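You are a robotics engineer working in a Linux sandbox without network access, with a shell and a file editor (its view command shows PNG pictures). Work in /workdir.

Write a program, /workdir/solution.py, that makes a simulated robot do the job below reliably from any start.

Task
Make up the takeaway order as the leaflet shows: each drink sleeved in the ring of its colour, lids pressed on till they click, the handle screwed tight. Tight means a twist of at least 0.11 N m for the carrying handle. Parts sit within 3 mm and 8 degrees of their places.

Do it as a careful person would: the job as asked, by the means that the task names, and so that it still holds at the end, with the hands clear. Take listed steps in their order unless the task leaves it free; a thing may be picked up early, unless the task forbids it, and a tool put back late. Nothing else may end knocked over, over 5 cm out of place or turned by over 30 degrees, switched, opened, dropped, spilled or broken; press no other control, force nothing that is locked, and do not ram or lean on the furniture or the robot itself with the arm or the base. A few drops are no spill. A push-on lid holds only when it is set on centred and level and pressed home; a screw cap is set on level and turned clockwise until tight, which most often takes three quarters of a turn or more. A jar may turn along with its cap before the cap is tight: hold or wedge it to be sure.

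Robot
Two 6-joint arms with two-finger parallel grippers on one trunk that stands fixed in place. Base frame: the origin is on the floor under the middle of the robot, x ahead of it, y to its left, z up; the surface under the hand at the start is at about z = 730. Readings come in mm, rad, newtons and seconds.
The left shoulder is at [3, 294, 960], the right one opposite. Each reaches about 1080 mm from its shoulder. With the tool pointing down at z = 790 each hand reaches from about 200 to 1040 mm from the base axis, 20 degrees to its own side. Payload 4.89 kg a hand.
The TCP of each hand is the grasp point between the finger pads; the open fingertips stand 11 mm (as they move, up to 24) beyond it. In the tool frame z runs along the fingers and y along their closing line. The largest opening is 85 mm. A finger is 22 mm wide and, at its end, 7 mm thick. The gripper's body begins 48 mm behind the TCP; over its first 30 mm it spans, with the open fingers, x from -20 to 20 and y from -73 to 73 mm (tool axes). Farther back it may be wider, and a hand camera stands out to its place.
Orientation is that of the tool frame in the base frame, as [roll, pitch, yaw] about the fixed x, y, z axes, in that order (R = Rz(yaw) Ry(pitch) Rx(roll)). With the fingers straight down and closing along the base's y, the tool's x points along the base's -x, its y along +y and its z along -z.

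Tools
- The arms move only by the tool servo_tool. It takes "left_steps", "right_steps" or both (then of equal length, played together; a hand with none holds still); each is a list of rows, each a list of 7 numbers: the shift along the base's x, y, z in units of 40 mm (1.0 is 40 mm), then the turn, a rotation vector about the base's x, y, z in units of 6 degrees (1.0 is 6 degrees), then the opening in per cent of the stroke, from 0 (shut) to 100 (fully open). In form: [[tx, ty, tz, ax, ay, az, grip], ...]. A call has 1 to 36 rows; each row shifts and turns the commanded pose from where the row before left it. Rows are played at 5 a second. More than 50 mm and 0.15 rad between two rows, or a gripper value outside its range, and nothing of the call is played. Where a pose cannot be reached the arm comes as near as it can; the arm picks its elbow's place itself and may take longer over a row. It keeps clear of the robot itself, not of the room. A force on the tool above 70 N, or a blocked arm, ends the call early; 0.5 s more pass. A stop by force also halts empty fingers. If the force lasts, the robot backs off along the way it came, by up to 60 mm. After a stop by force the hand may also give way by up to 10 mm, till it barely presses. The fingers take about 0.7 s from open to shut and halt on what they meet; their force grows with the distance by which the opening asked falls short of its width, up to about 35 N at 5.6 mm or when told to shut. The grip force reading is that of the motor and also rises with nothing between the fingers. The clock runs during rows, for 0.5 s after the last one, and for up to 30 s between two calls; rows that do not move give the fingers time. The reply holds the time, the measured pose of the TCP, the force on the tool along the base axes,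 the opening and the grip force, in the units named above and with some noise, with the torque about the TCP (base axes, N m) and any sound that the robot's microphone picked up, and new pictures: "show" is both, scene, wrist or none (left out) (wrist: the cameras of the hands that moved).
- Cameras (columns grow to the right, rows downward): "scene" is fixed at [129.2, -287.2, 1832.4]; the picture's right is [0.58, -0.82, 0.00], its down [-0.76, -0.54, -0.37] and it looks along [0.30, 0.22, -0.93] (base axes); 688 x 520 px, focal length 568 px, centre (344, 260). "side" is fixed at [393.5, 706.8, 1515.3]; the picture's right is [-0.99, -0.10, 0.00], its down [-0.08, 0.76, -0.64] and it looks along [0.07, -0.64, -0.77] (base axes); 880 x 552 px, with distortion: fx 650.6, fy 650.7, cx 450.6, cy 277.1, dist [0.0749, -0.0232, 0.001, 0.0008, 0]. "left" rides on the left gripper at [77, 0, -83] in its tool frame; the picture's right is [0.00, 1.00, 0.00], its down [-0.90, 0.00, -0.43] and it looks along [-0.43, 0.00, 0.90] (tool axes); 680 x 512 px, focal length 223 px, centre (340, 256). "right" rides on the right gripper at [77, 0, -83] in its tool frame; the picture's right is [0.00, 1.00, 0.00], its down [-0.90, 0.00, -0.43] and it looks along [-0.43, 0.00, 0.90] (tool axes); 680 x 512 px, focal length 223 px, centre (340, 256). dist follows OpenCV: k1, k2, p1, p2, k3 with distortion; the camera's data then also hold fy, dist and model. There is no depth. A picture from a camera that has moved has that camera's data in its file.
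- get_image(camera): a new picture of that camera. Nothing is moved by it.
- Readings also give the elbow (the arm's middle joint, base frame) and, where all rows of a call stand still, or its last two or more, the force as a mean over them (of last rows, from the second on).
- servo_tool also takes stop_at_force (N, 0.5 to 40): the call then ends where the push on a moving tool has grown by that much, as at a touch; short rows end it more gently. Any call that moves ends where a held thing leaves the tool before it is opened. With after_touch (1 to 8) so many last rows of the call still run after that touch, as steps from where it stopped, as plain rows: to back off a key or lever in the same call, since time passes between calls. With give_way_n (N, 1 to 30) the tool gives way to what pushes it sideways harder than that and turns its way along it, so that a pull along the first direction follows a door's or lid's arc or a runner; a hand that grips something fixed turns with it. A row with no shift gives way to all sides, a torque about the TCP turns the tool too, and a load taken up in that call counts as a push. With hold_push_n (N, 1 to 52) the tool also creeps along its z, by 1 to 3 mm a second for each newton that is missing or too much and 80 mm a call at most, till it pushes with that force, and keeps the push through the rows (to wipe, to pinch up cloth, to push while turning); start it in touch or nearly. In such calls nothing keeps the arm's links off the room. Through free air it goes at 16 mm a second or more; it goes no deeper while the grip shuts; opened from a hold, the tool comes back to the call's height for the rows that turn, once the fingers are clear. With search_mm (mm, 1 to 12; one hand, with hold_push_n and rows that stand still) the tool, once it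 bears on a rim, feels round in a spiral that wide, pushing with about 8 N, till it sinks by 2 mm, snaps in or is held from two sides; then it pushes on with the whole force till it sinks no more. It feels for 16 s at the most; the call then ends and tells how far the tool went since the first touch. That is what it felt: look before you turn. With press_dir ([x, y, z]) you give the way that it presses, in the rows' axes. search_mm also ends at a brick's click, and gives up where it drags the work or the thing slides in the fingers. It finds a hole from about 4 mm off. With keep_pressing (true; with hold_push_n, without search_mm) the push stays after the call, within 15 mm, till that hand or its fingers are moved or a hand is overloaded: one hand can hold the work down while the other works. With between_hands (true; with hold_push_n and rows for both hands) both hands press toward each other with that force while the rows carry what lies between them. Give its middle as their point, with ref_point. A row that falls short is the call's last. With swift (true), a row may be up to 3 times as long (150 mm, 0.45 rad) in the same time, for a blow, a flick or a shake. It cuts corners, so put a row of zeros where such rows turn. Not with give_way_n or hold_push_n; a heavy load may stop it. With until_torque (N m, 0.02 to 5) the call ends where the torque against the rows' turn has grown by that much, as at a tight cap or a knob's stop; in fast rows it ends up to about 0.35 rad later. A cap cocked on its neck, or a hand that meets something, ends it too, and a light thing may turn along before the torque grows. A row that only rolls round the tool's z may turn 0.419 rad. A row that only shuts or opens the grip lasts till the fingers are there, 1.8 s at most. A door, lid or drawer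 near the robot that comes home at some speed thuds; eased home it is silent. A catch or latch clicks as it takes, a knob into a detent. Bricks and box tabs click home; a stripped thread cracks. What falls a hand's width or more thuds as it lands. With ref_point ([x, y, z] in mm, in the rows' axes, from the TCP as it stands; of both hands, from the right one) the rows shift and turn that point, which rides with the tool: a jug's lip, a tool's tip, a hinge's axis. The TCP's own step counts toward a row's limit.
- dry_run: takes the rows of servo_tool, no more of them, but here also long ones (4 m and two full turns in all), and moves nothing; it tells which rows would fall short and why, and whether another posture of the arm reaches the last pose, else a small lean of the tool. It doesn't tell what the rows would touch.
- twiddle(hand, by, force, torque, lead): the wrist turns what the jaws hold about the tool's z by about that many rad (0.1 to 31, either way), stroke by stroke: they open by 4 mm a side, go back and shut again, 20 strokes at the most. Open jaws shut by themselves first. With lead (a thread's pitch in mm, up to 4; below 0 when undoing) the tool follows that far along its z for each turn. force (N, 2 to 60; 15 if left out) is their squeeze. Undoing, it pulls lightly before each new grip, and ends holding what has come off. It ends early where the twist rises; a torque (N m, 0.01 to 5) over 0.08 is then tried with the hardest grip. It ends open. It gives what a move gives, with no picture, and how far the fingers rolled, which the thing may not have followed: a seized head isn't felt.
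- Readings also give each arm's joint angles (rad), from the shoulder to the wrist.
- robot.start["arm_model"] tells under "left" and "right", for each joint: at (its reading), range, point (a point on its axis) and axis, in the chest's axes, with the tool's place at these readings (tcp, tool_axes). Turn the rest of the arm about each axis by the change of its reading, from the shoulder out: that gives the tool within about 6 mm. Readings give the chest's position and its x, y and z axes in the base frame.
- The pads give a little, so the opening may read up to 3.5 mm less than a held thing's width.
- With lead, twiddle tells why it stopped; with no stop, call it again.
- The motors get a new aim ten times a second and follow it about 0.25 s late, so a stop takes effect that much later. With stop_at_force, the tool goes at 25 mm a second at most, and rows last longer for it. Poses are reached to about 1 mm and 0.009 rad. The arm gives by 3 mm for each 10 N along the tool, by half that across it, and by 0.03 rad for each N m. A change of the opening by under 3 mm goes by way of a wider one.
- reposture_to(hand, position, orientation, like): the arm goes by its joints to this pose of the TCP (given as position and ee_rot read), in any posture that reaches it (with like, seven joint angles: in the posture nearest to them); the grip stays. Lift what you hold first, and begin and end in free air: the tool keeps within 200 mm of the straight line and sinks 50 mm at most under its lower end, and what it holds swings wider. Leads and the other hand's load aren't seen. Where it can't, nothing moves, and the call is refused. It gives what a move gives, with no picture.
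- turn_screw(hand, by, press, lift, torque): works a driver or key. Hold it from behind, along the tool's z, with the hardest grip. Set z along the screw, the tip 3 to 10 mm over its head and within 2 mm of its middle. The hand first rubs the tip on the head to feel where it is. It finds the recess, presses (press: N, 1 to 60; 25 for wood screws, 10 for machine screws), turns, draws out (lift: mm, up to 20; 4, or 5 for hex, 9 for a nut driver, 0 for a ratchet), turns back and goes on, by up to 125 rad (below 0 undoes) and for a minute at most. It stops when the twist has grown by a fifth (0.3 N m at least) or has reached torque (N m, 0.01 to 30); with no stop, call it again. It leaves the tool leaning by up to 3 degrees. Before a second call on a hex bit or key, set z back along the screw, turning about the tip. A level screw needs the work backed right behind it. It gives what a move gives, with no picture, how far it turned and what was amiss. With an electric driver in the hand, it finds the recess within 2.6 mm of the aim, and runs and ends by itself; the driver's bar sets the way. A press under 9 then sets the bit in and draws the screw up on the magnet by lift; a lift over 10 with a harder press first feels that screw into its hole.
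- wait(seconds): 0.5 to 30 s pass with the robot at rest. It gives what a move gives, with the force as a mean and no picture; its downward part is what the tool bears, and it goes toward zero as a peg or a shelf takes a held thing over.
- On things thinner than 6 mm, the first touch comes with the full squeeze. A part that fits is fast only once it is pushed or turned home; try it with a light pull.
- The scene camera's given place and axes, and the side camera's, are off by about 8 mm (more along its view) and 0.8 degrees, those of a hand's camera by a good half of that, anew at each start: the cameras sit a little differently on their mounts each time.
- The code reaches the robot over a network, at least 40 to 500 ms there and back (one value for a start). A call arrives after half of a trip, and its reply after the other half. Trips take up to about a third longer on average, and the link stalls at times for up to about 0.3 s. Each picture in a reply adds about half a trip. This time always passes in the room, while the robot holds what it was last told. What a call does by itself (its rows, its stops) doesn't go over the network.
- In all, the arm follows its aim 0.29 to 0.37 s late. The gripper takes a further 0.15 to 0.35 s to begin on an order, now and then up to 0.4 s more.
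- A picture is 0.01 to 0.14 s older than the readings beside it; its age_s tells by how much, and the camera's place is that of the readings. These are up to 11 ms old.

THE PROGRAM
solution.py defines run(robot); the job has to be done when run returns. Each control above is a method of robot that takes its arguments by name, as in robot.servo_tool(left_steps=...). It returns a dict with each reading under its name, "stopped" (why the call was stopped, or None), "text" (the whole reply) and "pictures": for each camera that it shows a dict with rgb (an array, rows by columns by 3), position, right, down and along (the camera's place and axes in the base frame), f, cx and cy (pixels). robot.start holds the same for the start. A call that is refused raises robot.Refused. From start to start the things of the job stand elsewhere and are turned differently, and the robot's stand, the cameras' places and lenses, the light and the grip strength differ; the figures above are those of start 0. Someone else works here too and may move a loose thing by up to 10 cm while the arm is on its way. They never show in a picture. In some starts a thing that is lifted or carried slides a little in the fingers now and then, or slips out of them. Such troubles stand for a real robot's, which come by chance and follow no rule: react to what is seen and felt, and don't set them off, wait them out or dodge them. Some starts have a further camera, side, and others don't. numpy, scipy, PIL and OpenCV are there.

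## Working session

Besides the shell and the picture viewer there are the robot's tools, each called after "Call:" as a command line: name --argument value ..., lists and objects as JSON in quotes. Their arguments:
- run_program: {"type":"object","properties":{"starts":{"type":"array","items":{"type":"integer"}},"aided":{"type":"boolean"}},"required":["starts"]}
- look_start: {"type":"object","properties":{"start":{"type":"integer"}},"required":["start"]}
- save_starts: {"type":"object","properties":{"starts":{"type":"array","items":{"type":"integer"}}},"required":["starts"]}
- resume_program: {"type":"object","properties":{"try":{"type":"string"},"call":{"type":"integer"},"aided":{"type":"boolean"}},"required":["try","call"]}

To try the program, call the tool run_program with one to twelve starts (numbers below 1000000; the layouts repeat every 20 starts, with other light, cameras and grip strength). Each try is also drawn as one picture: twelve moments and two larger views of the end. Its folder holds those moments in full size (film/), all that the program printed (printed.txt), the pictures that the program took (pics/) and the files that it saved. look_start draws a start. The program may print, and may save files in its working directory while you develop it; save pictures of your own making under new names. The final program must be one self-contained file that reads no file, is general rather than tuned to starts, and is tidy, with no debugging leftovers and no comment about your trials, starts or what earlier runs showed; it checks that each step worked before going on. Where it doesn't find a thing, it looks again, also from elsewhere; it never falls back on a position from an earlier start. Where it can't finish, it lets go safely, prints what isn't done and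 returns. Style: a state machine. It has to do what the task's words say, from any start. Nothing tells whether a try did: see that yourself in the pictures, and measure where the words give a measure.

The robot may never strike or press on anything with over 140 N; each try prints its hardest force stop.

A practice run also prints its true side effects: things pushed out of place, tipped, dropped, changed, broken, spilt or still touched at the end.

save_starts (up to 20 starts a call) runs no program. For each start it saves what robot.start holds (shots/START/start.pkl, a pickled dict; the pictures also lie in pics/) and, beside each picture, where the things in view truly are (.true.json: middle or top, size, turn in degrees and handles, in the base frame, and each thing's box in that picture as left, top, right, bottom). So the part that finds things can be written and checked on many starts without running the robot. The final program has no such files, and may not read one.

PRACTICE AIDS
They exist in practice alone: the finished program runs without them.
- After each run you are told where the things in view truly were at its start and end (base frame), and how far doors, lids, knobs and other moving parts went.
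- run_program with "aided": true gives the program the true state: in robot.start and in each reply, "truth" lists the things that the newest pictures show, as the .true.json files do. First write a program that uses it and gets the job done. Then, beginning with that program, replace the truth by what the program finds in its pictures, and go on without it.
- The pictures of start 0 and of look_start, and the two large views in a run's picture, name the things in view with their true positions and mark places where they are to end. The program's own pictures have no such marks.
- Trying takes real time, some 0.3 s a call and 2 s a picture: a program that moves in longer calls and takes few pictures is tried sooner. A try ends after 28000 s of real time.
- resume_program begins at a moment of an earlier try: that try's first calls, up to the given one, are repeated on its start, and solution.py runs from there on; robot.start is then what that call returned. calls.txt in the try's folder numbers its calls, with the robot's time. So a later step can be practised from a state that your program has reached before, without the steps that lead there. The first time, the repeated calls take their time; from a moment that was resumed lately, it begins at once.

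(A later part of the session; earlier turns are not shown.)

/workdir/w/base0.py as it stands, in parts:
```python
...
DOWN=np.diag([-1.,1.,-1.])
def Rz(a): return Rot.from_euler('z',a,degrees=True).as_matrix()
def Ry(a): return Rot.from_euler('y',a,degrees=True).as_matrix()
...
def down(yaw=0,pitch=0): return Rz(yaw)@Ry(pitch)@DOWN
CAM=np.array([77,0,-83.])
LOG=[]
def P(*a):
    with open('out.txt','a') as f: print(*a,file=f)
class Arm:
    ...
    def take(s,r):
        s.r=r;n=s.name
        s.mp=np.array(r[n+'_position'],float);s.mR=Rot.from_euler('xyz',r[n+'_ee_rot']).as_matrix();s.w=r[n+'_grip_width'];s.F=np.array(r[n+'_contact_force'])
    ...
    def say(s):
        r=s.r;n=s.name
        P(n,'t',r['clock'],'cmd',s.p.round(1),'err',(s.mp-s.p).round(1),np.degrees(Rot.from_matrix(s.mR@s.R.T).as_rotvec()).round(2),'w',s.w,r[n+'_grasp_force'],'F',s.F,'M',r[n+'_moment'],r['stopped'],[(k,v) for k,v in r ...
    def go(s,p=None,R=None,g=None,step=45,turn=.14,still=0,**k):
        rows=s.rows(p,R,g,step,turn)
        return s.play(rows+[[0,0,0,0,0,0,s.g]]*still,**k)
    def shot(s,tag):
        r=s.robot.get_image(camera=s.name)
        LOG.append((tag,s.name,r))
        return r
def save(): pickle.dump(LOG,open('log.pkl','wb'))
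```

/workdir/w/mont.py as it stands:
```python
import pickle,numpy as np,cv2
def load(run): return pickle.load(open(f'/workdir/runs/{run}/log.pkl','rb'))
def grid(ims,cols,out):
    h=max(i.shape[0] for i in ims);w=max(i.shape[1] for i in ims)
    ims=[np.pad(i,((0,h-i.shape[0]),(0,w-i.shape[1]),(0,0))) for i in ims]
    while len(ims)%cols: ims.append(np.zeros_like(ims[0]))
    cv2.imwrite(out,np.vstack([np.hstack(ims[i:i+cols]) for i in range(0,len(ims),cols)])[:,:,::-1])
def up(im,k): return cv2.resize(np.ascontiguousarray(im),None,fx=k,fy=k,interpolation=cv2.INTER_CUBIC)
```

View /workdir/w/a.png

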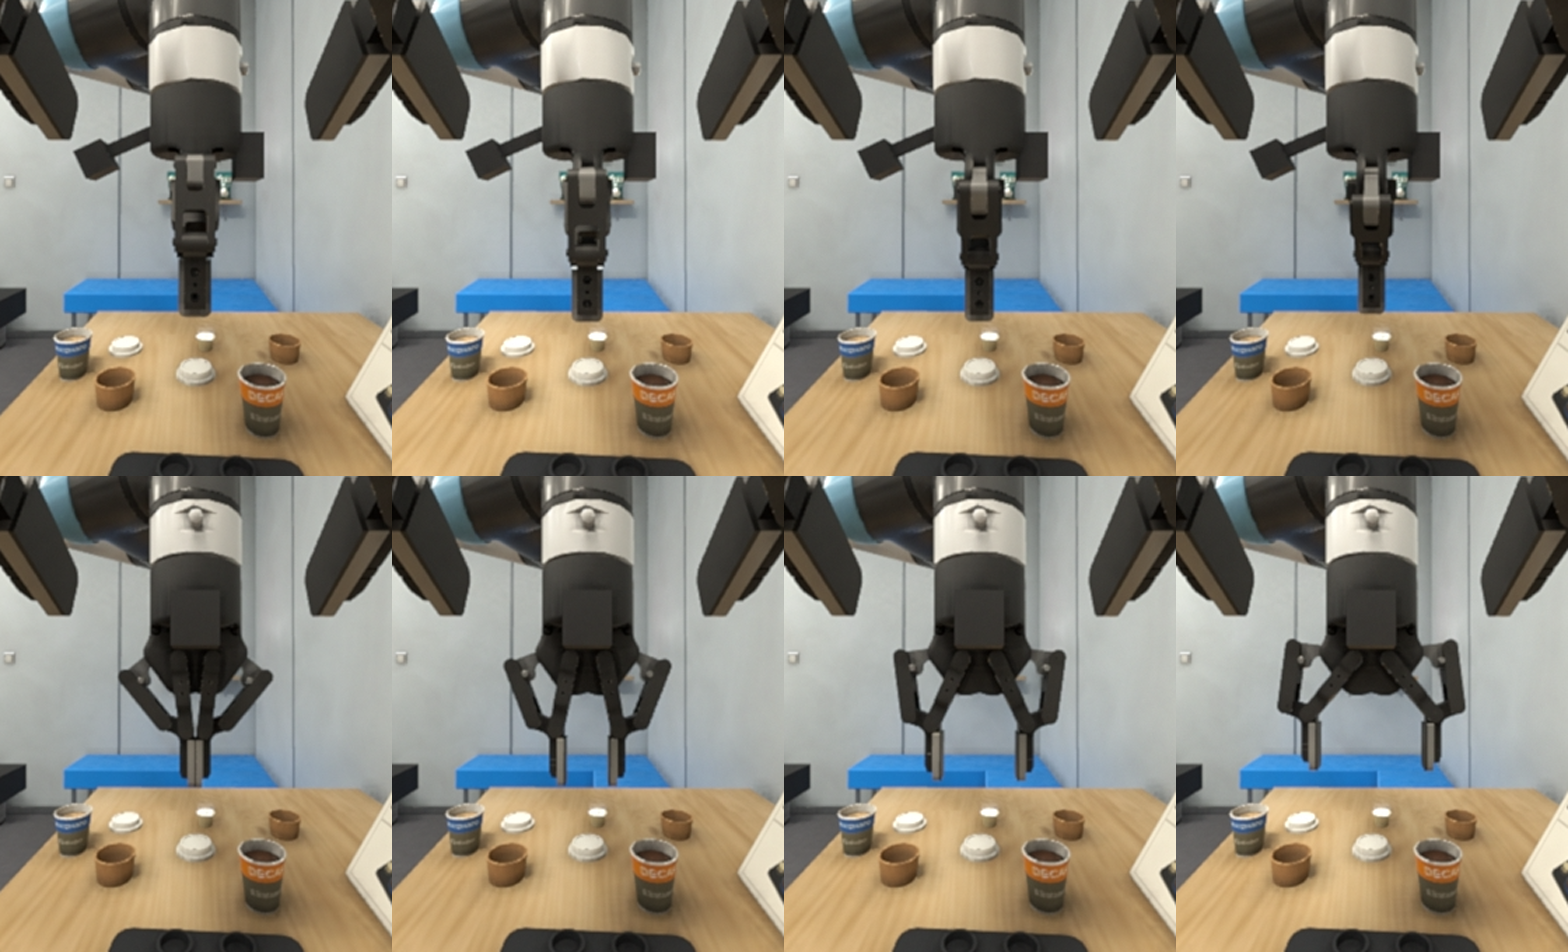

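```bash
cd /workdir; cat > w/e3.py <<'E'
def run(robot):
    L=Arm(robot,'left');R=Arm(robot,'right')
    D=[]
    def rec(tag,A):
        D.append((tag,A.p.copy(),A.mp.copy(),A.r[A.name+'_joint angles'],A.r[A.name+'_ee_rot']))
    for A,y in((L,200),(R,-100)):
        A.go([600,y,900],down(),still=2);rec('s',A)
        for ax in range(3):
            for sg in(1,-1):
                for k in range(12):
                    A.go(A.p+np.eye(3)[ax]*.4*sg,still=1);rec(f'{ax}',A)
        p0=A.p.copy()
        rng=np.random.default_rng(0)
        for k in range(10):
            A.go(p0+rng.normal(0,20,3),still=2);rec('far',A)
            A.go(p0,still=2);rec('back',A)
        A.go([560,np.sign(y)*350,980],down())
    pickle.dump(D,open('d.pkl','wb'))
E
cat w/base0.py w/e3.py > solution.py
```

```text
(no output)
```

Call:
run_program --starts '[0]'

```text
start 0: the program ran to its end; ended at 237 s after 188 calls; force stops 0; side effects: none; picture: runs/004_start0/film.png
truly, at the start (base frame, mm): cup carrier middle [606.0, -57.0, 742.0], turned -93.0 degrees; cup sleeve middle [764.0, 326.0, 747.0], turned 90.0 degrees; espresso cup middle [598.0, -525.0, 763.0], turned 108.0 degrees; cream pot middle [621.0, 363.0, 742.0], turned 157.0 degrees; cup sleeve middle [388.0, -316.0, 747.0], turned -133.0 degrees; decaf cup middle [686.0, 146.0, 763.0], turned -83.0 degrees; cream pot middle [462.0, -426.0, 742.0], turned -41.0 degrees; cup sleeve middle [486.0, 197.0, 747.0], turned -146.0 degrees; macchiato cup middle [398.0, 266.0, 763.0], turned 96.0 degrees; cream pot middle [402.0, 31.0, 742.0], turned -18.0 degrees; cup sleeve middle [567.0, -381.0, 747.0], turned 162.0 degrees; mocha cup middle [647.0, -270.0, 763.0], turned -147.0 degrees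; cream pot middle [421.0, -216.0, 742.0], turned 157.0 degrees; wrapped biscuit middle [425.0, -62.0, 761.0], turned -96.0 degrees; wrapped biscuit middle [417.0, -141.0, 761.0], turned -96.0 degrees; sip lid middle [464.0, 357.0, 738.0], turned -153.0 degrees
truly, at the end (base frame, mm): cup carrier middle [606.0, -57.0, 742.0], turned -93.0 degrees; cup sleeve middle [764.0, 326.0, 747.0], turned 90.0 degrees; espresso cup middle [598.0, -525.0, 763.0], turned 108.0 degrees; cream pot middle [621.0, 363.0, 742.0], turned 157.0 degrees; cup sleeve middle [388.0, -316.0, 747.0], turned -133.0 degrees; decaf cup middle [686.0, 146.0, 763.0], turned -83.0 degrees; cream pot middle [462.0, -426.0, 742.0], turned -41.0 degrees; cup sleeve middle [486.0, 197.0, 747.0], turned -146.0 degrees; macchiato cup middle [398.0, 266.0, 763.0], turned 96.0 degrees; cream pot middle [402.0, 31.0, 742.0], turned -18.0 degrees; cup sleeve middle [567.0, -381.0, 747.0], turned 162.0 degrees; mocha cup middle [647.0, -270.0, 763.0], turned -147.0 degrees; cream pot middle [421.0, -216.0, 742.0], turned 157.0 degrees; wrapped biscuit middle [425.0, -62.0, 761.0], turned -96.0 degrees; wrapped biscuit middle [417.0, -141.0, 761.0], turned -96.0 degrees; sip lid middle [464.0, 357.0, 738.0], turned -153.0 degrees
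```

```bash
cd /workdir; python3 - <<'E'
import pickle,numpy as np
np.set_printoptions(suppress=True,linewidth=200)
D=pickle.load(open('runs/004_start0/d.pkl','rb'))
for t,p,m,q,r in D[:38]+D[73:93]:
    print(t,(p-[600,200,900]).round(1),(m-p).round(1),(np.delete(q,2)*1000).round().astype(int),r)
E
```

```text
s [0. 0. 0.] [-2.1  2.5  2.8] [ 150  332 1826 2157 1571  150] [3.141, 0.0, -3.141]
0 [0.4 0.  0. ] [-1.5  1.7  1.9] [ 152  333 1826 2159 1571  152] [3.141, 0.0, -3.141]
0 [0.8 0.  0. ] [-1.8  1.2  1.1] [ 154  337 1824 2161 1571  154] [3.141, 0.0, -3.141]
0 [1.2 0.  0. ] [-0.5  0.8  0.9] [ 154  340 1819 2159 1571  154] [3.141, 0.0, -3.141]
0 [1.6 0.  0. ] [-0.9  0.8  1. ] [ 154  340 1819 2159 1571  154] [3.141, 0.0, -3.141]
0 [2. 0. 0.] [0.2 0.5 0.1] [ 154  344 1817 2161 1571  154] [3.141, 0.0, -3.141]
0 [2.4 0.  0. ] [-0.2  0.5  0.1] [ 154  344 1817 2161 1571  154] [3.141, 0.0, -3.141]
0 [2.8 0.  0. ] [ 0.2  0.5 -0.1] [ 154  346 1813 2159 1571  154] [3.141, 0.0, -3.141]
0 [3.2 0.  0. ] [0.5 1.1 0. ] [ 152  347 1812 2159 1571  152] [3.141, 0.0, -3.141]
0 [3.6 0.  0. ] [0.1 1.1 0. ] [ 152  347 1812 2159 1571  152] [3.141, 0.0, -3.141]
0 [4. 0. 0.] [0.4 0.1 0. ] [ 154  349 1810 2159 1571  154] [3.141, 0.0, -3.141]
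0 [4.4 0.  0. ] [0.  0.2 0.1] [ 154  349 1810 2159 1571  154] [3.141, 0.0, -3.141]
0 [4.8 0.  0. ] [0.4 0.9 0.1] [ 152  351 1808 2157 1571  152] [3.141, 0.0, -3.141]
0 [4.4 0.  0. ] [0.8 0.8 0.1] [ 152  351 1808 2157 1571  152] [3.141, 0.0, -3.141]
0 [4. 0. 0.] [0.6 1.7 0.1] [ 150  349 1810 2159 1571  150] [3.141, 0.0, -3.141]
0 [3.6 0.  0. ] [0.1 0.9 0. ] [ 152  347 1812 2159 1571  152] [3.141, 0.0, -3.141]
0 [3.2 0.  0. ] [0.5 0.9 0. ] [ 152  347 1812 2159 1571  152] [3.141, 0.0, -3.141]
0 [2.8 0.  0. ] [0.3 0.3 0. ] [ 154  346 1813 2159 1571  154] [3.141, 0.0, -3.141]
0 [2.4 0.  0. ] [ 0.7  0.3 -0.1] [ 154  346 1813 2159 1571  154] [3.141, 0.0, -3.141]
0 [2. 0. 0.] [ 0.3 -0.2  0.1] [ 155  346 1815 2161 1571  155] [3.141, 0.0, -3.141]
0 [1.6 0.  0. ] [ 0.8 -0.2  0. ] [ 155  346 1815 2161 1571  155] [3.141, 0.0, -3.141]
0 [1.2 0.  0. ] [ 1.2 -0.2  0. ] [ 155  346 1815 2161 1571  155] [3.141, 0.0, -3.141]
0 [0.8 0.  0. ] [-0.1  0.   0.1] [ 155  342 1819 2161 1571  155] [3.141, 0.0, -3.141]
0 [0.4 0.  0. ] [0.3 0.  0. ] [ 155  342 1819 2161 1571  155] [3.141, 0.0, -3.141]
0 [0. 0. 0.] [0.7 0.  0. ] [ 155  342 1819 2161 1571  155] [3.141, 0.0, -3.141]
1 [0.  0.4 0. ] [ 0.7 -0.4  0. ] [ 155  342 1819 2161 1571  155] [3.141, 0.0, -3.141]
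1 [0.  0.8 0. ] [0.1 0.1 0.1] [ 154  340 1822 2162 1571  154] [3.141, 0.0, -3.141]
1 [0.  1.2 0. ] [ 0.1 -0.3  0. ] [ 154  340 1822 2162 1571  154] [3.141, 0.0, -3.141]
1 [0.  1.6 0. ] [0.4 0.6 0.1] [ 150  340 1822 2162 1571  150] [3.141, 0.0, -3.141]
1 [0. 2. 0.] [0.4 0.2 0. ] [ 150  340 1822 2162 1571  150] [3.141, 0.0, -3.141]
1 [0.  2.4 0. ] [ 0.4 -0.2  0. ] [ 150  340 1822 2162 1571  150] [3.141, 0.0, -3.141]
1 [0.  2.8 0. ] [-0.3  0.4 -0.1] [ 150  339 1826 2164 1571  150] [3.141, 0.0, -3.141]
1 [0.  3.2 0. ] [-0.3 -0.  -0.2] [ 150  339 1826 2162 1571  150] [3.141, 0.0, -3.141]
1 [0.  3.6 0. ] [0.6 0.2 0. ] [ 148  339 1824 2162 1571  148] [3.141, 0.0, -3.141]
1 [0. 4. 0.] [ 0.6 -0.2  0.1] [ 148  339 1824 2162 1571  148] [3.141, 0.0, -3.141]
1 [0.  4.4 0. ] [0.2 0.2 0.2] [ 147  337 1826 2164 1571  147] [3.141, 0.0, -3.141]
1 [0.  4.8 0. ] [-0.4  0.5  0.3] [ 145  335 1829 2164 1571  147] [3.141, 0.0, -3.141]
1 [0.  4.4 0. ] [-0.4  0.9  0.3] [ 147  335 1829 2164 1571  147] [3.141, 0.0, -3.141]
far [ 2.5 -2.6 12.8] [ 0.2  0.1 -0.5] [ 159  332 1796 2129 1571  159] [3.141, 0.0, -3.141]
back [0. 0. 0.] [ 0.5  0.6 -0.3] [ 154  342 1822 2162 1571  154] [3.141, 0.0, -3.141]
far [  2.1 -10.7   7.2] [ 0.3 -0.2 -0.4] [ 173  344 1794 2140 1571  173] [3.141, 0.0, -3.141]
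back [0. 0. 0.] [-0.5 -0.3 -0.2] [ 155  340 1824 2164 1571  155] [3.141, 0.0, -3.141]
far [ 26.1  18.9 -14.1] [ 0.2  0.3 -0.2] [ 115  396 1784 2180 1571  117] [3.141, 0.0, -3.141]
back [0. 0. 0.] [0.3 0.6 0.3] [ 154  340 1822 2162 1571  154] [3.141, 0.0, -3.141]
far [-25.3 -12.5   0.8] [ 0.7 -0.6  1. ] [ 185  302 1871 2173 1571  185] [3.141, 0.0, -3.141]
back [0. 0. 0.] [ 0.7 -0.8  0.9] [ 155  342 1819 2159 1571  155] [3.141, 0.0, -3.141]
far [-46.5  -4.4 -24.9] [ 0.1 -1.   0.1] [ 178  293 1967 2260 1571  178] [3.141, 0.0, -3.141]
back [0. 0. 0.] [-0.9  0.1 -0.1] [ 155  339 1824 2162 1571  155] [3.141, 0.0, -3.141]
far [-14.6 -10.9  -6.3] [-0.1  0.1 -0.1] [ 178  330 1857 2187 1571  178] [3.141, 0.0, -3.141]
back [0. 0. 0.] [-0.4 -0.8 -0.3] [ 155  340 1822 2162 1571  155] [3.141, 0.0, -3.141]
far [ 8.2 20.9 -2.6] [-0.4  0.2 -0.2] [ 117  344 1826 2169 1571  117] [3.141, 0.0, -3.141]
back [0. 0. 0.] [ 0.3 -0.1  0.1] [ 155  340 1820 2162 1571  155] [3.141, 0.0, -3.141]
far [ 27.3 -13.3   7. ] [ 1.1 -0.1 -0.8] [ 169  398 1719 2117 1571  169] [3.141, 0.0, -3.141]
back [0. 0. 0.] [ 1.7 -0.1 -0.2] [ 154  344 1817 2161 1571  154] [3.141, 0.0, -3.141]
far [ 18.1   1.9 -14.9] [ 1.6  0.1 -0.6] [ 147  398 1785 2183 1571  147] [3.141, 0.0, -3.141]
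back [0. 0. 0.] [ 1.8 -1.5  0.3] [ 157  346 1815 2161 1571  157] [3.141, 0.0, -3.141]
far [-18.4  -9.2   4.4] [ 1.6 -1.1 -1.1] [ 178  312 1852 2164 1571  178] [3.141, 0.0, -3.141]
back [0. 0. 0.] [ 0.3 -1.2 -1.3] [ 157  344 1820 2164 1571  157] [3.141, 0.0, -3.141]
```

```bash
cd /workdir/w; cat > ba.py <<'E'
import numpy as np, cv2, pickle, itertools
from scipy.optimize import least_squares
from scipy.spatial.transform import Rotation as Rot
def cam(p,c):
    R=np.array([p['right'],p['down'],p['along']],float).T
    u,_,vt=np.linalg.svd(R);R=u@vt
    return np.array(p['position'])+R@c[:3], R@Rot.from_rotvec(np.radians(c[3:6])).as_matrix(), p['f']*(1+(c[6] if len(c)>6 else 0)/100)
def rays(p,c,uv):
    o,R,f=cam(p,c);d=np.c_[(uv[:,0]-p['cx']+.5)/f,(uv[:,1]-p['cy']+.5)/f,np.ones(len(uv))]@R.T
    return o,d/np.linalg.norm(d,axis=1)[:,None]
def proj(p,c,X):
    o,R,f=cam(p,c);Y=(np.atleast_2d(X)-o)@R
    return Y[:,:2]/Y[:,2:]*f+[p['cx']-.5,p['cy']-.5]
def calib(pics,n=7):
    sift=cv2.SIFT_create(contrastThreshold=.02)
    F=[]
    for p in pics:
        m=np.zeros(p['rgb'].shape[:2],np.uint8);m[:300]=255;m[:430,270:420]=255
        k,d=sift.detectAndCompute(cv2.cvtColor(p['rgb'],cv2.COLOR_RGB2GRAY),m);F.append((np.array([a.pt for a in k])-.25,d))
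    M=[]
    for i,j in itertools.combinations(range(len(pics)),2):
        mm=[a for a,b in cv2.BFMatcher().knnMatch(F[i][1],F[j][1],k=2) if a.distance<.7*b.distance]
        if len(mm)>3: M.append([i,j,F[i][0][[a.queryIdx for a in mm]],F[j][0][[a.trainIdx for a in mm]]])
    def one(c,i,j,a,b):
        o1,d1=rays(pics[i],c,a);o2,d2=rays(pics[j],c,b);t=o2-o1
        nn=np.cross(t,d1);nn/=np.linalg.norm(nn,axis=1)[:,None]
        return (nn*d2).sum(1)*223
    c=np.zeros(n)
    for th in(12,4,2,1.2):
        MM=[]
        for i,j,a,b in M:
            k=abs(one(c,i,j,a,b))<th
            if k.sum()>3: MM.append((i,j,a[k],b[k]))
        r=least_squares(lambda c:np.concatenate([one(c,*m) for m in MM]),c,loss='soft_l1',f_scale=.4);c=r.x
    print(c.round(2),len(r.fun),r.fun.std().round(2),np.sqrt(np.diag(np.linalg.inv(r.jac.T@r.jac))).round(2)*.5)
    return c
if __name__=='__main__':
    from mont import *
    np.set_printoptions(suppress=True)
    L=load('003_start0')+load('002_start0')
    C={}
    for h in('left','right'):
        pics=[r['pictures'][n] for t,n,r in L if n==h and t in('carrier','leaf','handle')]
        calib(pics,7);C[h]=calib(pics,6)
    pickle.dump(C,open('cal0.pkl','wb'))
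    for t,n,r in L[:20:3]:
        p=r['pictures'][n];R=Rot.from_euler('xyz',r[n+'_ee_rot']).as_matrix()
        print(n,(R.T@(np.array(p['position'])-r[n+'_position'])).round(1),(R.T@p['along']).round(3))
E
python3 ba.py
```

```text
[-0.97 -1.63  5.11  0.1   0.21  0.04  0.1 ] 6789 0.42 [0.035 0.04  0.165 0.01  0.005 0.005 0.065]
[-0.96 -1.6   5.29  0.11  0.21  0.04] 6788 0.42 [0.035 0.045 0.105 0.01  0.005 0.005]
[-2.   -0.24  1.28 -0.18  0.25 -0.22  0.44] 1238 0.41 [0.085 0.095 0.34  0.025 0.025 0.04  0.165]
[-2.6  -1.09  3.91 -0.27  0.38 -0.16] 1244 0.38 [0.09  0.125 0.385 0.025 0.025 0.035]Traceback (most recent call last):
  File "/workdir/w/ba.py", line 47, in <module>
    p=r['pictures'][n];R=Rot.from_euler('xyz',r[n+'_ee_rot']).as_matrix()
                                              ~^^^^^^^^^^^^^
KeyError: 'left_ee_rot'
```

```bash
cd /workdir/w; cat > prof.py <<'E'
from ba import *
from mont import *
from scipy.ndimage import map_coordinates, maximum_filter
from scipy.optimize import minimize
np.set_printoptions(suppress=True,linewidth=200)
C=pickle.load(open('cal0.pkl','rb'))
L=load('003_start0')+load('002_start0')
def views(tags,hands=('left','right')):
    V=[]
    for t,n,r in L:
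        if t in tags and n in hands:
            p=r['pictures'][n];V.append((p,C[n],np.sqrt(p['rgb'].astype(np.float32))))
    return V
A=np.linspace(0,2*np.pi,72,endpoint=False);U=np.c_[np.cos(A),np.sin(A),0*A]
def samp(im,uv): return cv2.remap(im,uv[None,:,0].astype(np.float32),uv[None,:,1].astype(np.float32),cv2.INTER_LINEAR)[0]
def escore(V,X,T):
    s=0
    for p,c,im in V:
        a=proj(p,c,X);t=proj(p,c,X+T*.1)-a;t/=np.linalg.norm(t,axis=1)[:,None];n=t[:,::-1]*[1,-1]
        g=np.linalg.norm(samp(im,a+.6*n)-samp(im,a-.6*n),axis=1)
        s+=np.sqrt(g).mean()
    return s/len(V)
def score(V,x,y,r,z): return escore(V,U*r+[x,y,z],U[:,[1,0,2]]*[-1,1,0])
def peaks(V,x,y,rs,zs,n=5):
    S=np.array([[score(V,x,y,r,z) for r in rs] for z in zs])
    I=np.argwhere(S==maximum_filter(S,(5,3)));I=sorted(I,key=lambda i:-S[tuple(i)])[:n]
    for i,j in I:
        x0=np.array([x,y,rs[j],zs[i]])
        r=minimize(lambda q:-score(V,*q),x0,method='Nelder-Mead',options=dict(initial_simplex=np.r_[[x0],x0+np.eye(4)*.4],xatol=.02))
        print('  ',r.x.round(2),round(-r.fun,2))
def W(u,v,c=(606,-57),yaw=-93):
    a=np.radians(yaw);return c[0]+u*np.cos(a)-v*np.sin(a),c[1]+u*np.sin(a)+v*np.cos(a)
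E
python3 - <<'E'
from prof import *
V=views(['carrier'],['left'])
p,c,_=V[0]
out=[]
for k,z in((0,745),):
    p,c,_=V[k]
    u,v=np.meshgrid(np.arange(-160,160,.25),np.arange(110,-110,-.25));x,y=W(u,v)
    a=proj(p,c,np.c_[x.ravel(),y.ravel(),x.ravel()*0+z]).reshape(*u.shape,2).astype(np.float32)
    im=cv2.remap(p['rgb'],a[...,0],a[...,1],cv2.INTER_CUBIC);im=(255*(im/255.)**.6).astype(np.uint8)
    im[::40,::4]=255;im[::4,::40]=255
    out.append(im)
grid(out,1,'a.png')
E
```

```text
(no output)
```

View /workdir/w/a.png

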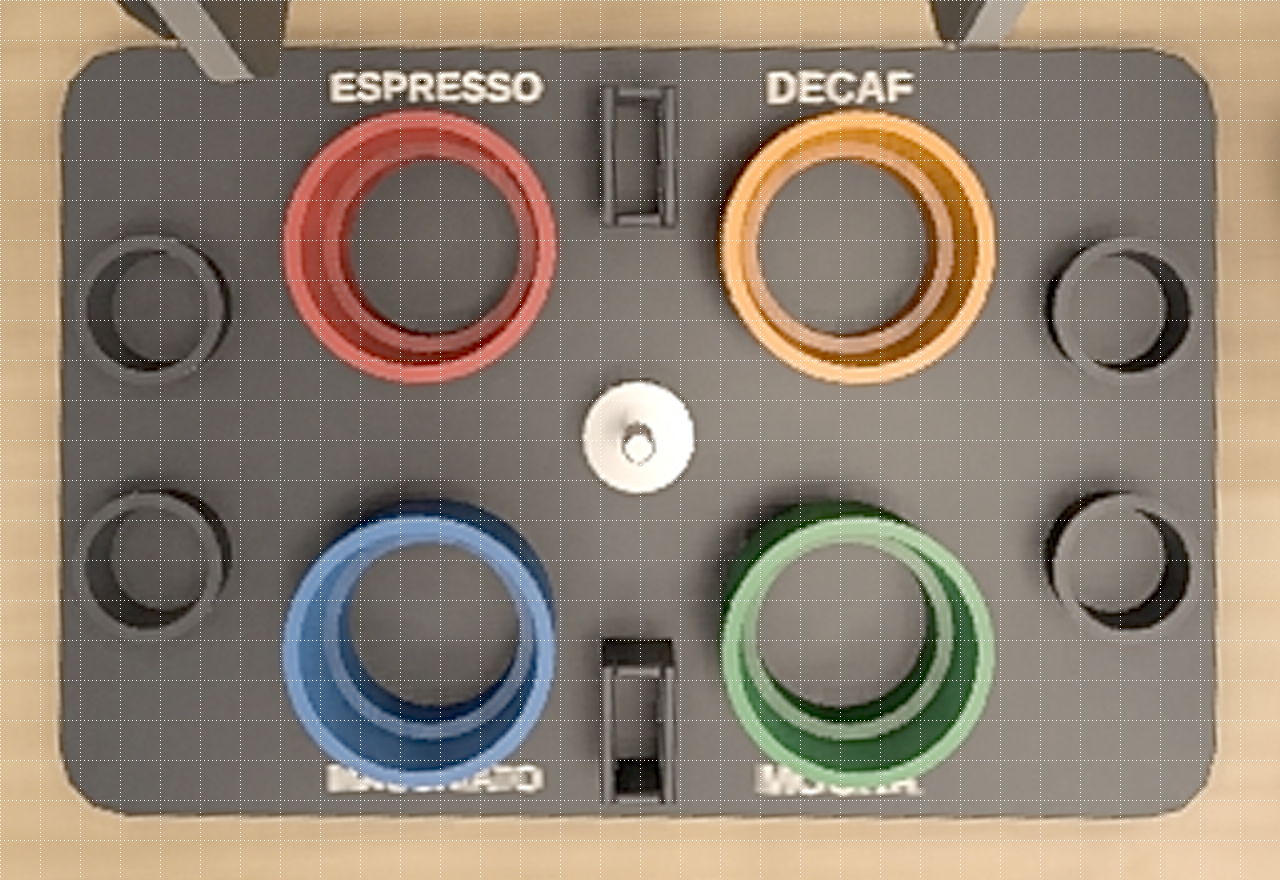

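```bash
cd /workdir/w; time python3 - <<'E'
from prof import *
V=views(['carrier'],['left'])
for u,v in((52,48),(-52,48),(-52,-48),(52,-48)):
    print('ring',u,v,np.round(W(u,v),2));peaks(V,*W(u-.3,v+.3),np.arange(20,35,.5),np.arange(733,758,1.),5 if u>0 else 2)
for u,v in((122,33),(-122,33),(-122,-33),(122,-33)):
    print('well',u,v,np.round(W(u,v),2));peaks(V,*W(u-.3,v+.3),np.arange(12,21,.5),np.arange(733,750,1.),3)
print('stud');peaks(V,*W(-.3,.3),np.arange(2,16,.5),np.arange(733,760,1.),5)
E
```

```text
ring 52 48 [ 651.21 -111.44]
   [ 651.55 -111.32   32.13  756.14] 2.73
   [ 651.58 -111.34   28.38  756.18] 2.4
   [ 651.58 -111.34   22.62  746.24] 2.24
   [ 651.6  -111.34   21.85  739.34] 1.65
   [ 651.52 -111.37   26.    746.48] 1.59
ring -52 48 [656.66  -7.58]
   [657.17  -7.5   32.06 756.14] 2.21
   [657.19  -7.47  28.34 756.23] 2.14
ring -52 -48 [560.79  -2.56]
   [561.39  -2.26  32.03 756.35] 2.33
   [561.33  -2.23  28.35 756.37] 2.15
ring 52 -48 [ 555.34 -106.42]
   [ 555.68 -106.08   28.39  756.24] 2.37
   [ 555.7  -106.08   32.08  756.14] 2.38
   [ 555.69 -106.1    22.7   746.07] 2.38
   [ 555.63 -106.13   26.06  746.55] 1.93
   [ 555.63 -106.08   22.03  739.2 ] 1.67
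well 122 33 [ 632.57 -180.56]
   [ 631.81 -178.81   16.99  745.61] 1.6
   [ 630.79 -179.16   15.54  737.58] 1.49
   [ 632.29 -181.27   18.33  738.46] 1.22
well -122 33 [645.34  63.11]
   [645.    63.24  15.23 746.24] 1.66
   [644.98  63.2   18.55 746.15] 1.49
   [645.27  61.41  16.91 746.05] 1.32
well -122 -33 [579.43  66.56]
   [582.04  65.16  16.92 746.06] 1.29
   [581.11  66.69  15.25 746.35] 1.68
   [581.47  64.8   15.54 738.09] 1.14
well 122 -33 [ 566.66 -177.11]
   [ 567.71 -176.51   15.49  736.15] 1.5
   [ 568.57 -175.56   17.01  745.51] 1.65
   [ 567.81 -177.15   13.78  738.03] 1.64
stud
   [606.36 -56.82  14.03 742.98] 2.89
   [606.47 -56.75   2.92 754.73] 1.85
   [606.5  -56.76   4.07 754.09] 1.62
   [606.32 -56.72   3.89 744.2 ] 1.47
   [606.18 -57.15   2.46 740.51] 1.52
real	0m11.078s
user	0m10.950s
sys	0m0.157s
```

```bash
cd /workdir/w; time python3 - <<'E'
from prof import *
VA=views(['carrier','decaf','sleeve','macc','lid','pot','bisc','handle'])
def vis(x,y,z,hands=('left',),dmax=260):
    V=[]
    for p,c,im in VA:
        if not any(c is C[h] for h in hands): continue
        o,R,f=cam(p,c)
        if (np.array([x,y,z])-o)@R[:,2]<30 or np.linalg.norm(np.array([x,y,z])-o)>dmax: continue
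        u,v=proj(p,c,np.array([x,y,z],float))[0]
        if 30<u<650 and 30<v<290: V.append((p,c,im))
    print(len(V),'views');return V
print('decaf');peaks(vis(686,146,796),686,146,np.arange(18,32,.5),np.arange(728,800,1.),6)
print('sleeve');peaks(vis(486,197,764),486,197,np.arange(20,32,.5),np.arange(728,770,1.),5)
print('lid');peaks(vis(464,357,746),464,357,np.arange(18,35,.5),np.arange(728,752,1.),6)
print('pot');peaks(vis(402,31,746),402,31,np.arange(10,22,.5),np.arange(728,760,1.),5)
V=vis(458,-347,800,('left','right'),400)
print('handle');peaks(V,458,-347,np.arange(10,22,.5),np.arange(728,760,1.),3);peaks(V,458,-347,np.arange(10,22,.5),np.arange(800,870,1.),3)
# vertical slices for profiles
def side(k,x,y,h,s=6,w=40):
    t,n,r=load('002_start0')[k];p=r['pictures'][n];c=C[n];o,R,f=cam(p,c)
    return p,c
E
```

```text
decaf
2 views
   [686.62 145.79  29.02 795.76] 1.73
   [686.33 146.76  27.79 797.16] 1.96
   [686.06 146.36  25.77 784.27] 1.65
   [686.31 146.93  26.5  783.69] 1.97
   [686.09 147.17  29.11 798.32] 1.95
   [685.94 146.33  29.11 776.35] 1.21
sleeve
3 views
   [486.18 198.05  26.68 764.84] 2.16
   [486.38 197.83  29.52 763.4 ] 1.24
   [486.2  197.14  23.01 766.85] 0.92
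   [486.97 197.08  28.18 758.6 ] 1.23
   [486.33 197.36  28.84 734.63] 0.88
lid
6 views
   [464.74 357.79  25.39 746.73] 1.74
   [464.82 357.87  31.55 737.14] 1.59
   [464.56 357.62  22.59 744.26] 1.21
   [462.91 357.63  23.85 746.67] 1.22
   [464.8  357.91  22.   746.95] 1.53
   [464.73 357.79  25.38 746.72] 1.74
pot
3 views
   [402.72  31.85  13.06 754.89] 2.63
   [402.71  31.82  18.06 754.57] 2.19
   [402.49  30.94  16.57 752.17] 1.58
   [401.77  31.07  10.47 747.08] 1.27
   [401.75  30.49  10.86 752.48] 1.2
3 views
handle
   [ 457.54 -346.78   13.71  757.73] 0.79
   [ 458.29 -346.68   12.34  753.57] 0.77
   [ 462.66 -348.49    8.3   752.78] 0.9
   [ 462.91 -346.78   14.68  862.1 ] 0.81
   [ 457.59 -347.34   13.72  869.6 ] 0.66
   [ 458.24 -346.77   14.15  863.43] 0.64
real	0m3.393s
user	0m3.288s
sys	0m0.267s
```

```bash
cd /workdir; cat >> w/base0.py <<'E'
def ext(w): return 11+math.sqrt(57.15**2-(w/2-5)**2)-43.1
def trim(A,p,tol=.5,n=6):
    p=np.array(p,float)
    for k in range(n):
        e=p-A.mp
        if np.linalg.norm(e[:2])<tol and abs(e[2])<2*tol: break
        A.go(A.p+e)
def to(A,p,R=None,g=None,**k):
    A.go(p,R,g,still=1,**k);trim(A,p)
E
cat > w/e4.py <<'E'
def run(robot):
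    L=Arm(robot,'left');R=Arm(robot,'right')
    L.go([560,470,900],down())
    for w in(85,64,40,10):
        L.go([560,470,730+ext(w)+8],g=w/.85,still=3)
        P('touch',w,ext(w));L.go(L.p-[0,0,12],step=1,stop_at_force=3);L.take(robot.wait(seconds=1));L.say();L.go(L.p+[0,0,20])
    L.go([560,470,900],down())
    def show(A,B,sg,tag,x,y,tip,w,mid,yaw=0,sq=6):
        P('---',tag)
        z=tip+ext(w)
        A.go([x,y,900],down(yaw),min(100,(w+20)/.85));to(A,[x,y,z+50]);A.shot(tag+'_pre')
        to(A,[x,y,z]);A.shot(tag+'_at');A.take(robot.wait(seconds=1));A.say()
        for d in(2,0,-2,-4,-sq):
            A.go(g=(w+d)/.85,still=2)
        A.shot(tag+'_grip')
        A.go([x,y,900],step=20,still=4);A.shot(tag+'_held')
        S=np.array([600,0,1000.])
        A.go(S+[0,0,z-mid],down(sg*-90),step=25)
        for pit,dz in((-65,0),(-100,-65)):
            Rt=Rz(sg*90)@Ry(pit)@DOWN
            B.go(S+[0,-sg*165,dz*1.6]-Rt@CAM,Rt,still=2);B.shot(tag+'_side');LOG.append((tag+'_pose',A.name,A.r))
        A.go([x,y,900],down(yaw),step=25);to(A,[x,y,z+6],step=25);A.go(A.p-[0,0,10],step=1,stop_at_force=3)
        A.go(g=min(100,(w+20)/.85),still=2);A.go([x,y,900])
    show(L,R,1,'pot',402,31,740,36,742)
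    show(L,R,1,'sleeve',486,197,746,58,747)
    show(L,R,1,'cup',686,146,776,59,763)
    show(L,R,1,'lid',464,357,732,64,738)
    show(L,R,1,'bisc',425,-62,765,10,761,-6)
    R.go([500,-350,1000],down())
    show(R,L,-1,'handle',458,-347,842,29,795)
    save()
E
cat w/base0.py w/e4.py > solution.py
```

```text
(no output)
```

Call:
run_program --starts '[0]'

```text
start 0: the program ran to its end; ended at 334 s after 224 calls; force stops 2, the hardest at 73 N; side effects: none; picture: runs/005_start0/film.png
truly, at the start (base frame, mm): cup carrier middle [606.0, -57.0, 742.0], turned -93.0 degrees; cup sleeve middle [764.0, 326.0, 747.0], turned 90.0 degrees; espresso cup middle [598.0, -525.0, 763.0], turned 108.0 degrees; cream pot middle [621.0, 363.0, 742.0], turned 157.0 degrees; cup sleeve middle [388.0, -316.0, 747.0], turned -133.0 degrees; decaf cup middle [686.0, 146.0, 763.0], turned -83.0 degrees; cream pot middle [462.0, -426.0, 742.0], turned -41.0 degrees; cup sleeve middle [486.0, 197.0, 747.0], turned -146.0 degrees; macchiato cup middle [398.0, 266.0, 763.0], turned 96.0 degrees; cream pot middle [402.0, 31.0, 742.0], turned -18.0 degrees; cup sleeve middle [567.0, -381.0, 747.0], turned 162.0 degrees; mocha cup middle [647.0, -270.0, 763.0], turned -147.0 degrees; cream pot middle [421.0, -216.0, 742.0], turned 157.0 degrees; wrapped biscuit middle [425.0, -62.0, 761.0], turned -96.0 degrees; wrapped biscuit middle [417.0, -141.0, 761.0], turned -96.0 degrees; sip lid middle [464.0, 357.0, 738.0], turned -153.0 degrees
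truly, at the end (base frame, mm): cup carrier middle [606.0, -57.0, 742.0], turned -93.0 degrees; cup sleeve middle [764.0, 326.0, 747.0], turned 90.0 degrees; espresso cup middle [598.0, -525.0, 763.0], turned 108.0 degrees; cream pot middle [621.0, 363.0, 742.0], turned 157.0 degrees; cup sleeve middle [388.0, -316.0, 747.0], turned -133.0 degrees; decaf cup middle [685.0, 146.0, 763.0], turned -83.0 degrees; cream pot middle [462.0, -426.0, 742.0], turned -41.0 degrees; cup sleeve middle [484.0, 197.0, 747.0], turned -146.0 degrees; macchiato cup middle [398.0, 266.0, 763.0], turned 96.0 degrees; cream pot middle [402.0, 31.0, 742.0], turned -19.0 degrees; cup sleeve middle [567.0, -381.0, 747.0], turned 162.0 degrees; mocha cup middle [647.0, -270.0, 763.0], turned -147.0 degrees; cream pot middle [421.0, -216.0, 742.0], turned 157.0 degrees; wrapped biscuit middle [425.0, -63.0, 761.0], turned -96.0 degrees; wrapped biscuit middle [417.0, -141.0, 761.0], turned -96.0 degrees; sip lid middle [462.0, 357.0, 738.0], turned -153.0 degrees
```

```bash
cd /workdir; cat > w/brief.py <<'E'
import sys,re
for l in sys.stdin:
    l=re.sub(r'\] \[[^\]]*\] w','] w',l.rstrip());l=re.sub(r' None \[\]','',l);l=re.sub(r'\s+',' ',l).replace('[ ','[').replace(' ]',']')
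    print(l[:int(sys.argv[1]) if len(sys.argv)>1 else 260])
E
awk '/^touch/{n=3} n>0{print;n--;next} /^---/{print} /^(left|right)/{ if ($0 !~ /None \[\]/) print; else {match($0,/ w [0-9.]+ [0-9.]+/); split(substr($0,RSTART,RLENGTH),a," "); if (a[3]>1 && (a[3]-last>1||last-a[3]>1)) print; last=a[3]} }' runs/005_start0/out.txt | python3 w/brief.py
```

```text
touch 85 11.026239112633043
left t 8.1 cmd [560. 470. 737.] err [-0.3 0. 3.9] w 85.3 0.1 F [0.2 1. 0.5] M [0.01, 0.0, 0.0] stopped in row 11 (left hand): the force on the tool changed by as much as was asked; the commanded pose now lies on the row's line, as far along as the tool got [('
left t 9.7 cmd [559.7 470. 740.9] err [-0.1 0.1 0.] w 85.3 0.0 F [0.1 0.1 -0.4] M [0.02, -0.03, 0.03]
touch 64 18.26985705756966
left t 15.1 cmd [560. 470. 744.3] err [0.1 0.2 3.4] w 64.4 0.6 F [0.4 0.3 0.3] M [-0.01, 0.02, 0.0] stopped in row 11 (left hand): the force on the tool changed by as much as was asked; the commanded pose now lies on the row's line, as far along as the tool go
left t 16.7 cmd [560.1 470.2 747.7] err [-0.1 0. 0.] w 64.4 0.1 F [-0.8 0.4 0.3] M [0.03, -0.01, 0.0]
touch 40 23.04637340750522
left t 22.1 cmd [560. 470. 749.] err [-0.2 -0.3 3.4] w 40.4 0.0 F [0.1 0.2 0.7] M [-0.01, -0.03, -0.02] stopped in row 11 (left hand): the force on the tool changed by as much as was asked; the commanded pose now lies on the row's line, as far along as the too
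left t 23.7 cmd [559.8 469.7 752.4] err [0. 0. 0.] w 40.4 0.0 F [0.2 -0.6 -0.1] M [0.0, 0.01, 0.03]
touch 10 25.050000000000004
left t 29.1 cmd [560. 470. 751.] err [-0.1 0.6 3.2] w 10.3 0.1 F [1.4 0.5 0.6] M [0.02, 0.02, -0.01] stopped in row 11 (left hand): the force on the tool changed by as much as was asked; the commanded pose now lies on the row's line, as far along as the tool g
left t 30.7 cmd [559.9 470.6 754.2] err [-0.1 0. 0.] w 10.3 0.0 F [-0.4 0.4 -0.6] M [0.0, 0.01, -0.01]
--- pot
left t 53.7 cmd [403.1 30.5 762.9] err [-0.8 0.8 0.7] w 35.7 4.9 F [-1.1 -0.2 1.] M [0.01, -0.01, -0.01]
left t 55.5 cmd [403.1 30.5 762.9] err [-0.8 0.8 0.7] w 35.7 15.2 F [0.8 0.1 0.1] M [0.0, 0.02, 0.0]
left t 57.6 cmd [403.1 30.5 762.9] err [-0.8 0.8 0.8] w 35.7 21.0 F [0.2 0.5 -0.9] M [-0.01, -0.01, 0.0]
right t 70.3 cmd [600. -96.6 986.2] err [-0.9 13.8 18.3] w 85.4 0.1 F [-1.2 -0.1 0.1] M [-0.01, -0.03, -0.02] None [('right hand out of reach, approached as far as the arm can', "row 4 (row 4: the arm can't take that pose from this posture; short by 11.0 mm an
left t 73.7 cmd [402. 31. 900.] err [-0.1 0.6 -0.4] w 35.7 21.1 F [-0.3 -0.4 0.3] M [-0.02, 0.0, -0.01]
left t 83.2 cmd [402.9 30.7 759.2] err [-1.1 0.2 4.3] w 35.7 21.0 F [0.2 0.2 1.3] M [-0.01, 0.01, -0.01] stopped in row 9 (left hand): the force on the tool changed by as much as was asked; the commanded pose now lies on the row's line, as far along as the too
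--- sleeve
left t 106.2 cmd [486.3 198.4 766.3] err [-0.4 -1.3 -0.8] w 57.7 5.2 F [0. 0.7 -0.3] M [-0.01, -0.01, 0.02]
left t 108.0 cmd [486.3 198.4 766.3] err [-0.4 -1.3 -0.7] w 57.7 15.7 F [-0.3 0.3 0.7] M [0.0, -0.01, 0.05]
left t 110.1 cmd [486.3 198.4 766.3] err [-0.5 -1.3 -0.7] w 57.7 20.8 F [1. -0.4 -1.1] M [-0.04, -0.03, -0.04]
right t 120.4 cmd [600. -96.6 986.2] err [0.8 13.8 16.9] w 85.4 0.0 F [-0.2 0.2 -0.6] M [-0.01, -0.01, 0.02] None [('right hand out of reach, approached as far as the arm can', "row 4 (row 4: the arm can't take that pose from this posture; short by 10.0 mm and
left t 123.8 cmd [486. 197. 900.] err [1.3 -1.1 0.3] w 57.7 21.3 F [0.3 0.5 -1.1] M [-0.05, 0.02, 0.02]
left t 129.4 cmd [484.4 198. 761.8] err [-0.1 -0.9 3.9] w 57.7 20.9 F [-0.4 -0.2 0.9] M [-0.01, -0.02, 0.0] stopped in row 9 (left hand): the force on the tool changed by as much as was asked; the commanded pose now lies on the row's line, as far along as the 
--- cup
left t 151.3 cmd [685.2 145.3 796.] err [0.6 0.7 -0.4] w 57.7 1.4 F [0.4 -0.4 0.4] M [-0.02, -0.03, 0.01]
left t 153.8 cmd [685.2 145.3 796.] err [0.5 0.8 -0.3] w 57.7 10.1 F [0.4 0.5 -0.3] M [0.0, -0.01, 0.02]
left t 155.4 cmd [685.2 145.3 796.] err [0.6 0.8 -0.2] w 57.7 20.0 F [-0.1 -0.3 0.4] M [0.01, 0.01, -0.03]
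right t 165.5 cmd [600. -96.6 986.2] err [0. 14.2 17.4] w 85.4 0.1 F [0.3 0. 0.] M [-0.02, 0.0, -0.03] None [('right hand out of reach, approached as far as the arm can', "row 4 (row 4: the arm can't take that pose from this posture; short by 10.0 mm and 0.105
left t 168.9 cmd [686. 146. 900.] err [0.8 0.5 -1.] w 57.7 19.5 F [0.3 -0.4 -0.9] M [-0.03, 0.05, 0.01]
left t 174.2 cmd [685. 145.1 793.1] err [0.3 0.5 2.5] w 57.7 20.4 F [-0.1 -0.3 0.7] M [0.0, -0.03, 0.01] stopped in row 9 (left hand): the force on the tool changed by as much as was asked; the commanded pose now lies on the row's line, as far along as the too
--- lid
left t 202.5 cmd [464.4 357. 750.3] err [-0.2 0.1 1.6] w 62.6 11.0 F [0.7 -0.5 2.] M [-0.02, -0.01, 0.02]
left t 204.3 cmd [464.4 357. 750.3] err [-0.2 0.1 1.4] w 62.6 19.6 F [0.3 -0.1 3.4] M [0.0, 0.0, -0.01]
left t 207.7 cmd [464. 357. 900.] err [-0.9 -0.7 1.2] w 62.6 17.9 F [-0.2 -0.3 -0.2] M [0.01, 0.0, -0.01]
right t 215.8 cmd [600. -96.6 986.2] err [-0.8 14.8 18.2] w 85.4 0.1 F [-0.6 0.4 -0.5] M [-0.03, 0.01, 0.0] None [('right hand out of reach, approached as far as the arm can', "row 4 (row 4: the arm can't take that pose from this posture; short by 10.0 mm and 
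left t 219.9 cmd [464. 357. 900.] err [-0.2 -0.1 -0.4] w 61.9 18.2 F [0. 0.5 -0.2] M [0.01, -0.07, 0.0]
left t 225.0 cmd [463.2 357.5 745.8] err [-0.6 -0.1 6.8] w 61.9 18.1 F [0.1 -0.1 0.5] M [0.04, 0.0, 0.02] stopped in row 7 (left hand): the force on the tool changed by as much as was asked; the commanded pose now lies on the row's line, as far along as the to
--- bisc
left t 246.8 cmd [425. -62. 790.] err [0.1 -0.1 -0.5] w 9.9 9.1 F [0.9 -0.8 -0.1] M [0.02, -0.01, 0.0]
left t 248.6 cmd [425. -62. 790.] err [0.1 -0.1 -0.5] w 9.9 19.2 F [0.1 0.1 -0.2] M [0.03, 0.01, 0.01]
left t 249.9 cmd [425. -62. 790.] err [0.1 -0.1 -0.5] w 9.9 34.9 F [0.7 0.1 -0.2] M [0.03, 0.0, -0.02]
right t 259.9 cmd [600. -96.6 986.2] err [0.6 12.7 18.1] w 85.4 0.1 F [0. 0.5 0.4] M [-0.01, 0.02, 0.02] None [('right hand out of reach, approached as far as the arm can', "row 4 (row 4: the arm can't take that pose from this posture; short by 10.0 mm and 0.1
left t 263.0 cmd [425. -62. 900.] err [0.2 -1. -1.3] w 9.9 34.8 F [0.5 -0.1 0.1] M [-0.02, 0.0, 0.02]
left t 273.5 cmd [424.7 -62.3 787.2] err [0.3 -0.2 2.5] w 9.9 34.7 F [0.5 0.9 1.] M [0.02, 0.02, -0.02] stopped in row 9 (left hand): the force on the tool changed by as much as was asked; the commanded pose now lies on the row's line, as far along as the tool
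--- handle
left t 315.8 cmd [600. 96.6 986.2] err [0.9 -14.3 17.9] w 29.9 0.0 F [0. 0. 0.6] M [-0.02, -0.02, 0.0] None [('left hand out of reach, approached as far as the arm can', "row 4 (row 4: the arm can't take that pose from this posture; short by 10.0 mm and 0.105 
right t 321.5 cmd [458. -347. 872.3] err [1.4 0.4 9.5] w 24.4 4.5 F [-3.5 -3.5 23.] M [-0.17, -0.16, -0.08]
right t 323.2 cmd [456.6 -347.4 862.7] err [1.6 0.3 18.4] w 25.2 10.5 F [-7.4 -1.7 46.8] M [-0.17, -0.37, 0.02]
right t 324.5 cmd [456.4 -347.3 853.9] err [3.6 0.1 28.6] w 21.1 0.7 F [-1.9 0. 8.3] M [-0.09, -0.06, -0.02] stopped in row 1 (right hand): the force on the tool passed its limit at 70 N (the readings are from after the stop); the commanded pose is now the mea
right t 326.2 cmd [458. -347. 872.3] err [1.1 -0.7 9.1] w 23.9 6.6 F [-3.2 0.4 27.9] M [-0.24, -0.26, -0.05] None [('stops so far', '1, the hardest at 70 N')]
right t 328.1 cmd [456.9 -346.3 863.1] err [1. -0.4 17.7] w 25.4 14.0 F [-7.1 2.7 50.3] M [-0.32, -0.45, -0.01] None [('stops so far', '1, the hardest at 70 N')]
right t 329.2 cmd [457. -346.6 854.6] err [3.5 -0.8 27.1] w 22.1 4.4 F [-1.7 0.3 9.7] M [-0.06, -0.1, 0.0] stopped in row 1 (right hand): the force on the tool passed its limit at 73 N (the readings are from after the stop); the commanded pose is now the measu
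right t 330.2 cmd [458. -347. 872.3] err [1.8 -0.9 9.] w 22.8 0.2 F [-0.9 -0.2 5.6] M [-0.12, -0.09, -0.01] stopped in row 1 (right hand): the held thing left the tool; the commanded pose is now the measured one [('stops so far', '2, the hardest at 73 N'), ('s
right t 331.4 cmd [459.8 -347.9 871.3] err [0.7 0.1 10.4] w 22.8 0.1 F [0.3 0.1 2.2] M [-0.04, -0.01, 0.0] stopped in row 3 (right hand): the force on the tool changed by as much as was asked; the commanded pose now lies on the row's line, as far along as the 
right t 333.4 cmd [460.5 -347.8 881.7] err [-0.1 -0.1 0.] w 49.0 0.0 F [-0.8 -1.1 -0.5] M [0.02, 0.0, -0.02] None [('stops so far', '2, the hardest at 73 N')]
right t 334.4 cmd [458. -347. 900.] err [0. -0.7 -0.6] w 49.0 0.0 F [-0.2 -0.4 -0.6] M [-0.06, 0.01, -0.01] None [('stops so far', '2, the hardest at 73 N')]
```

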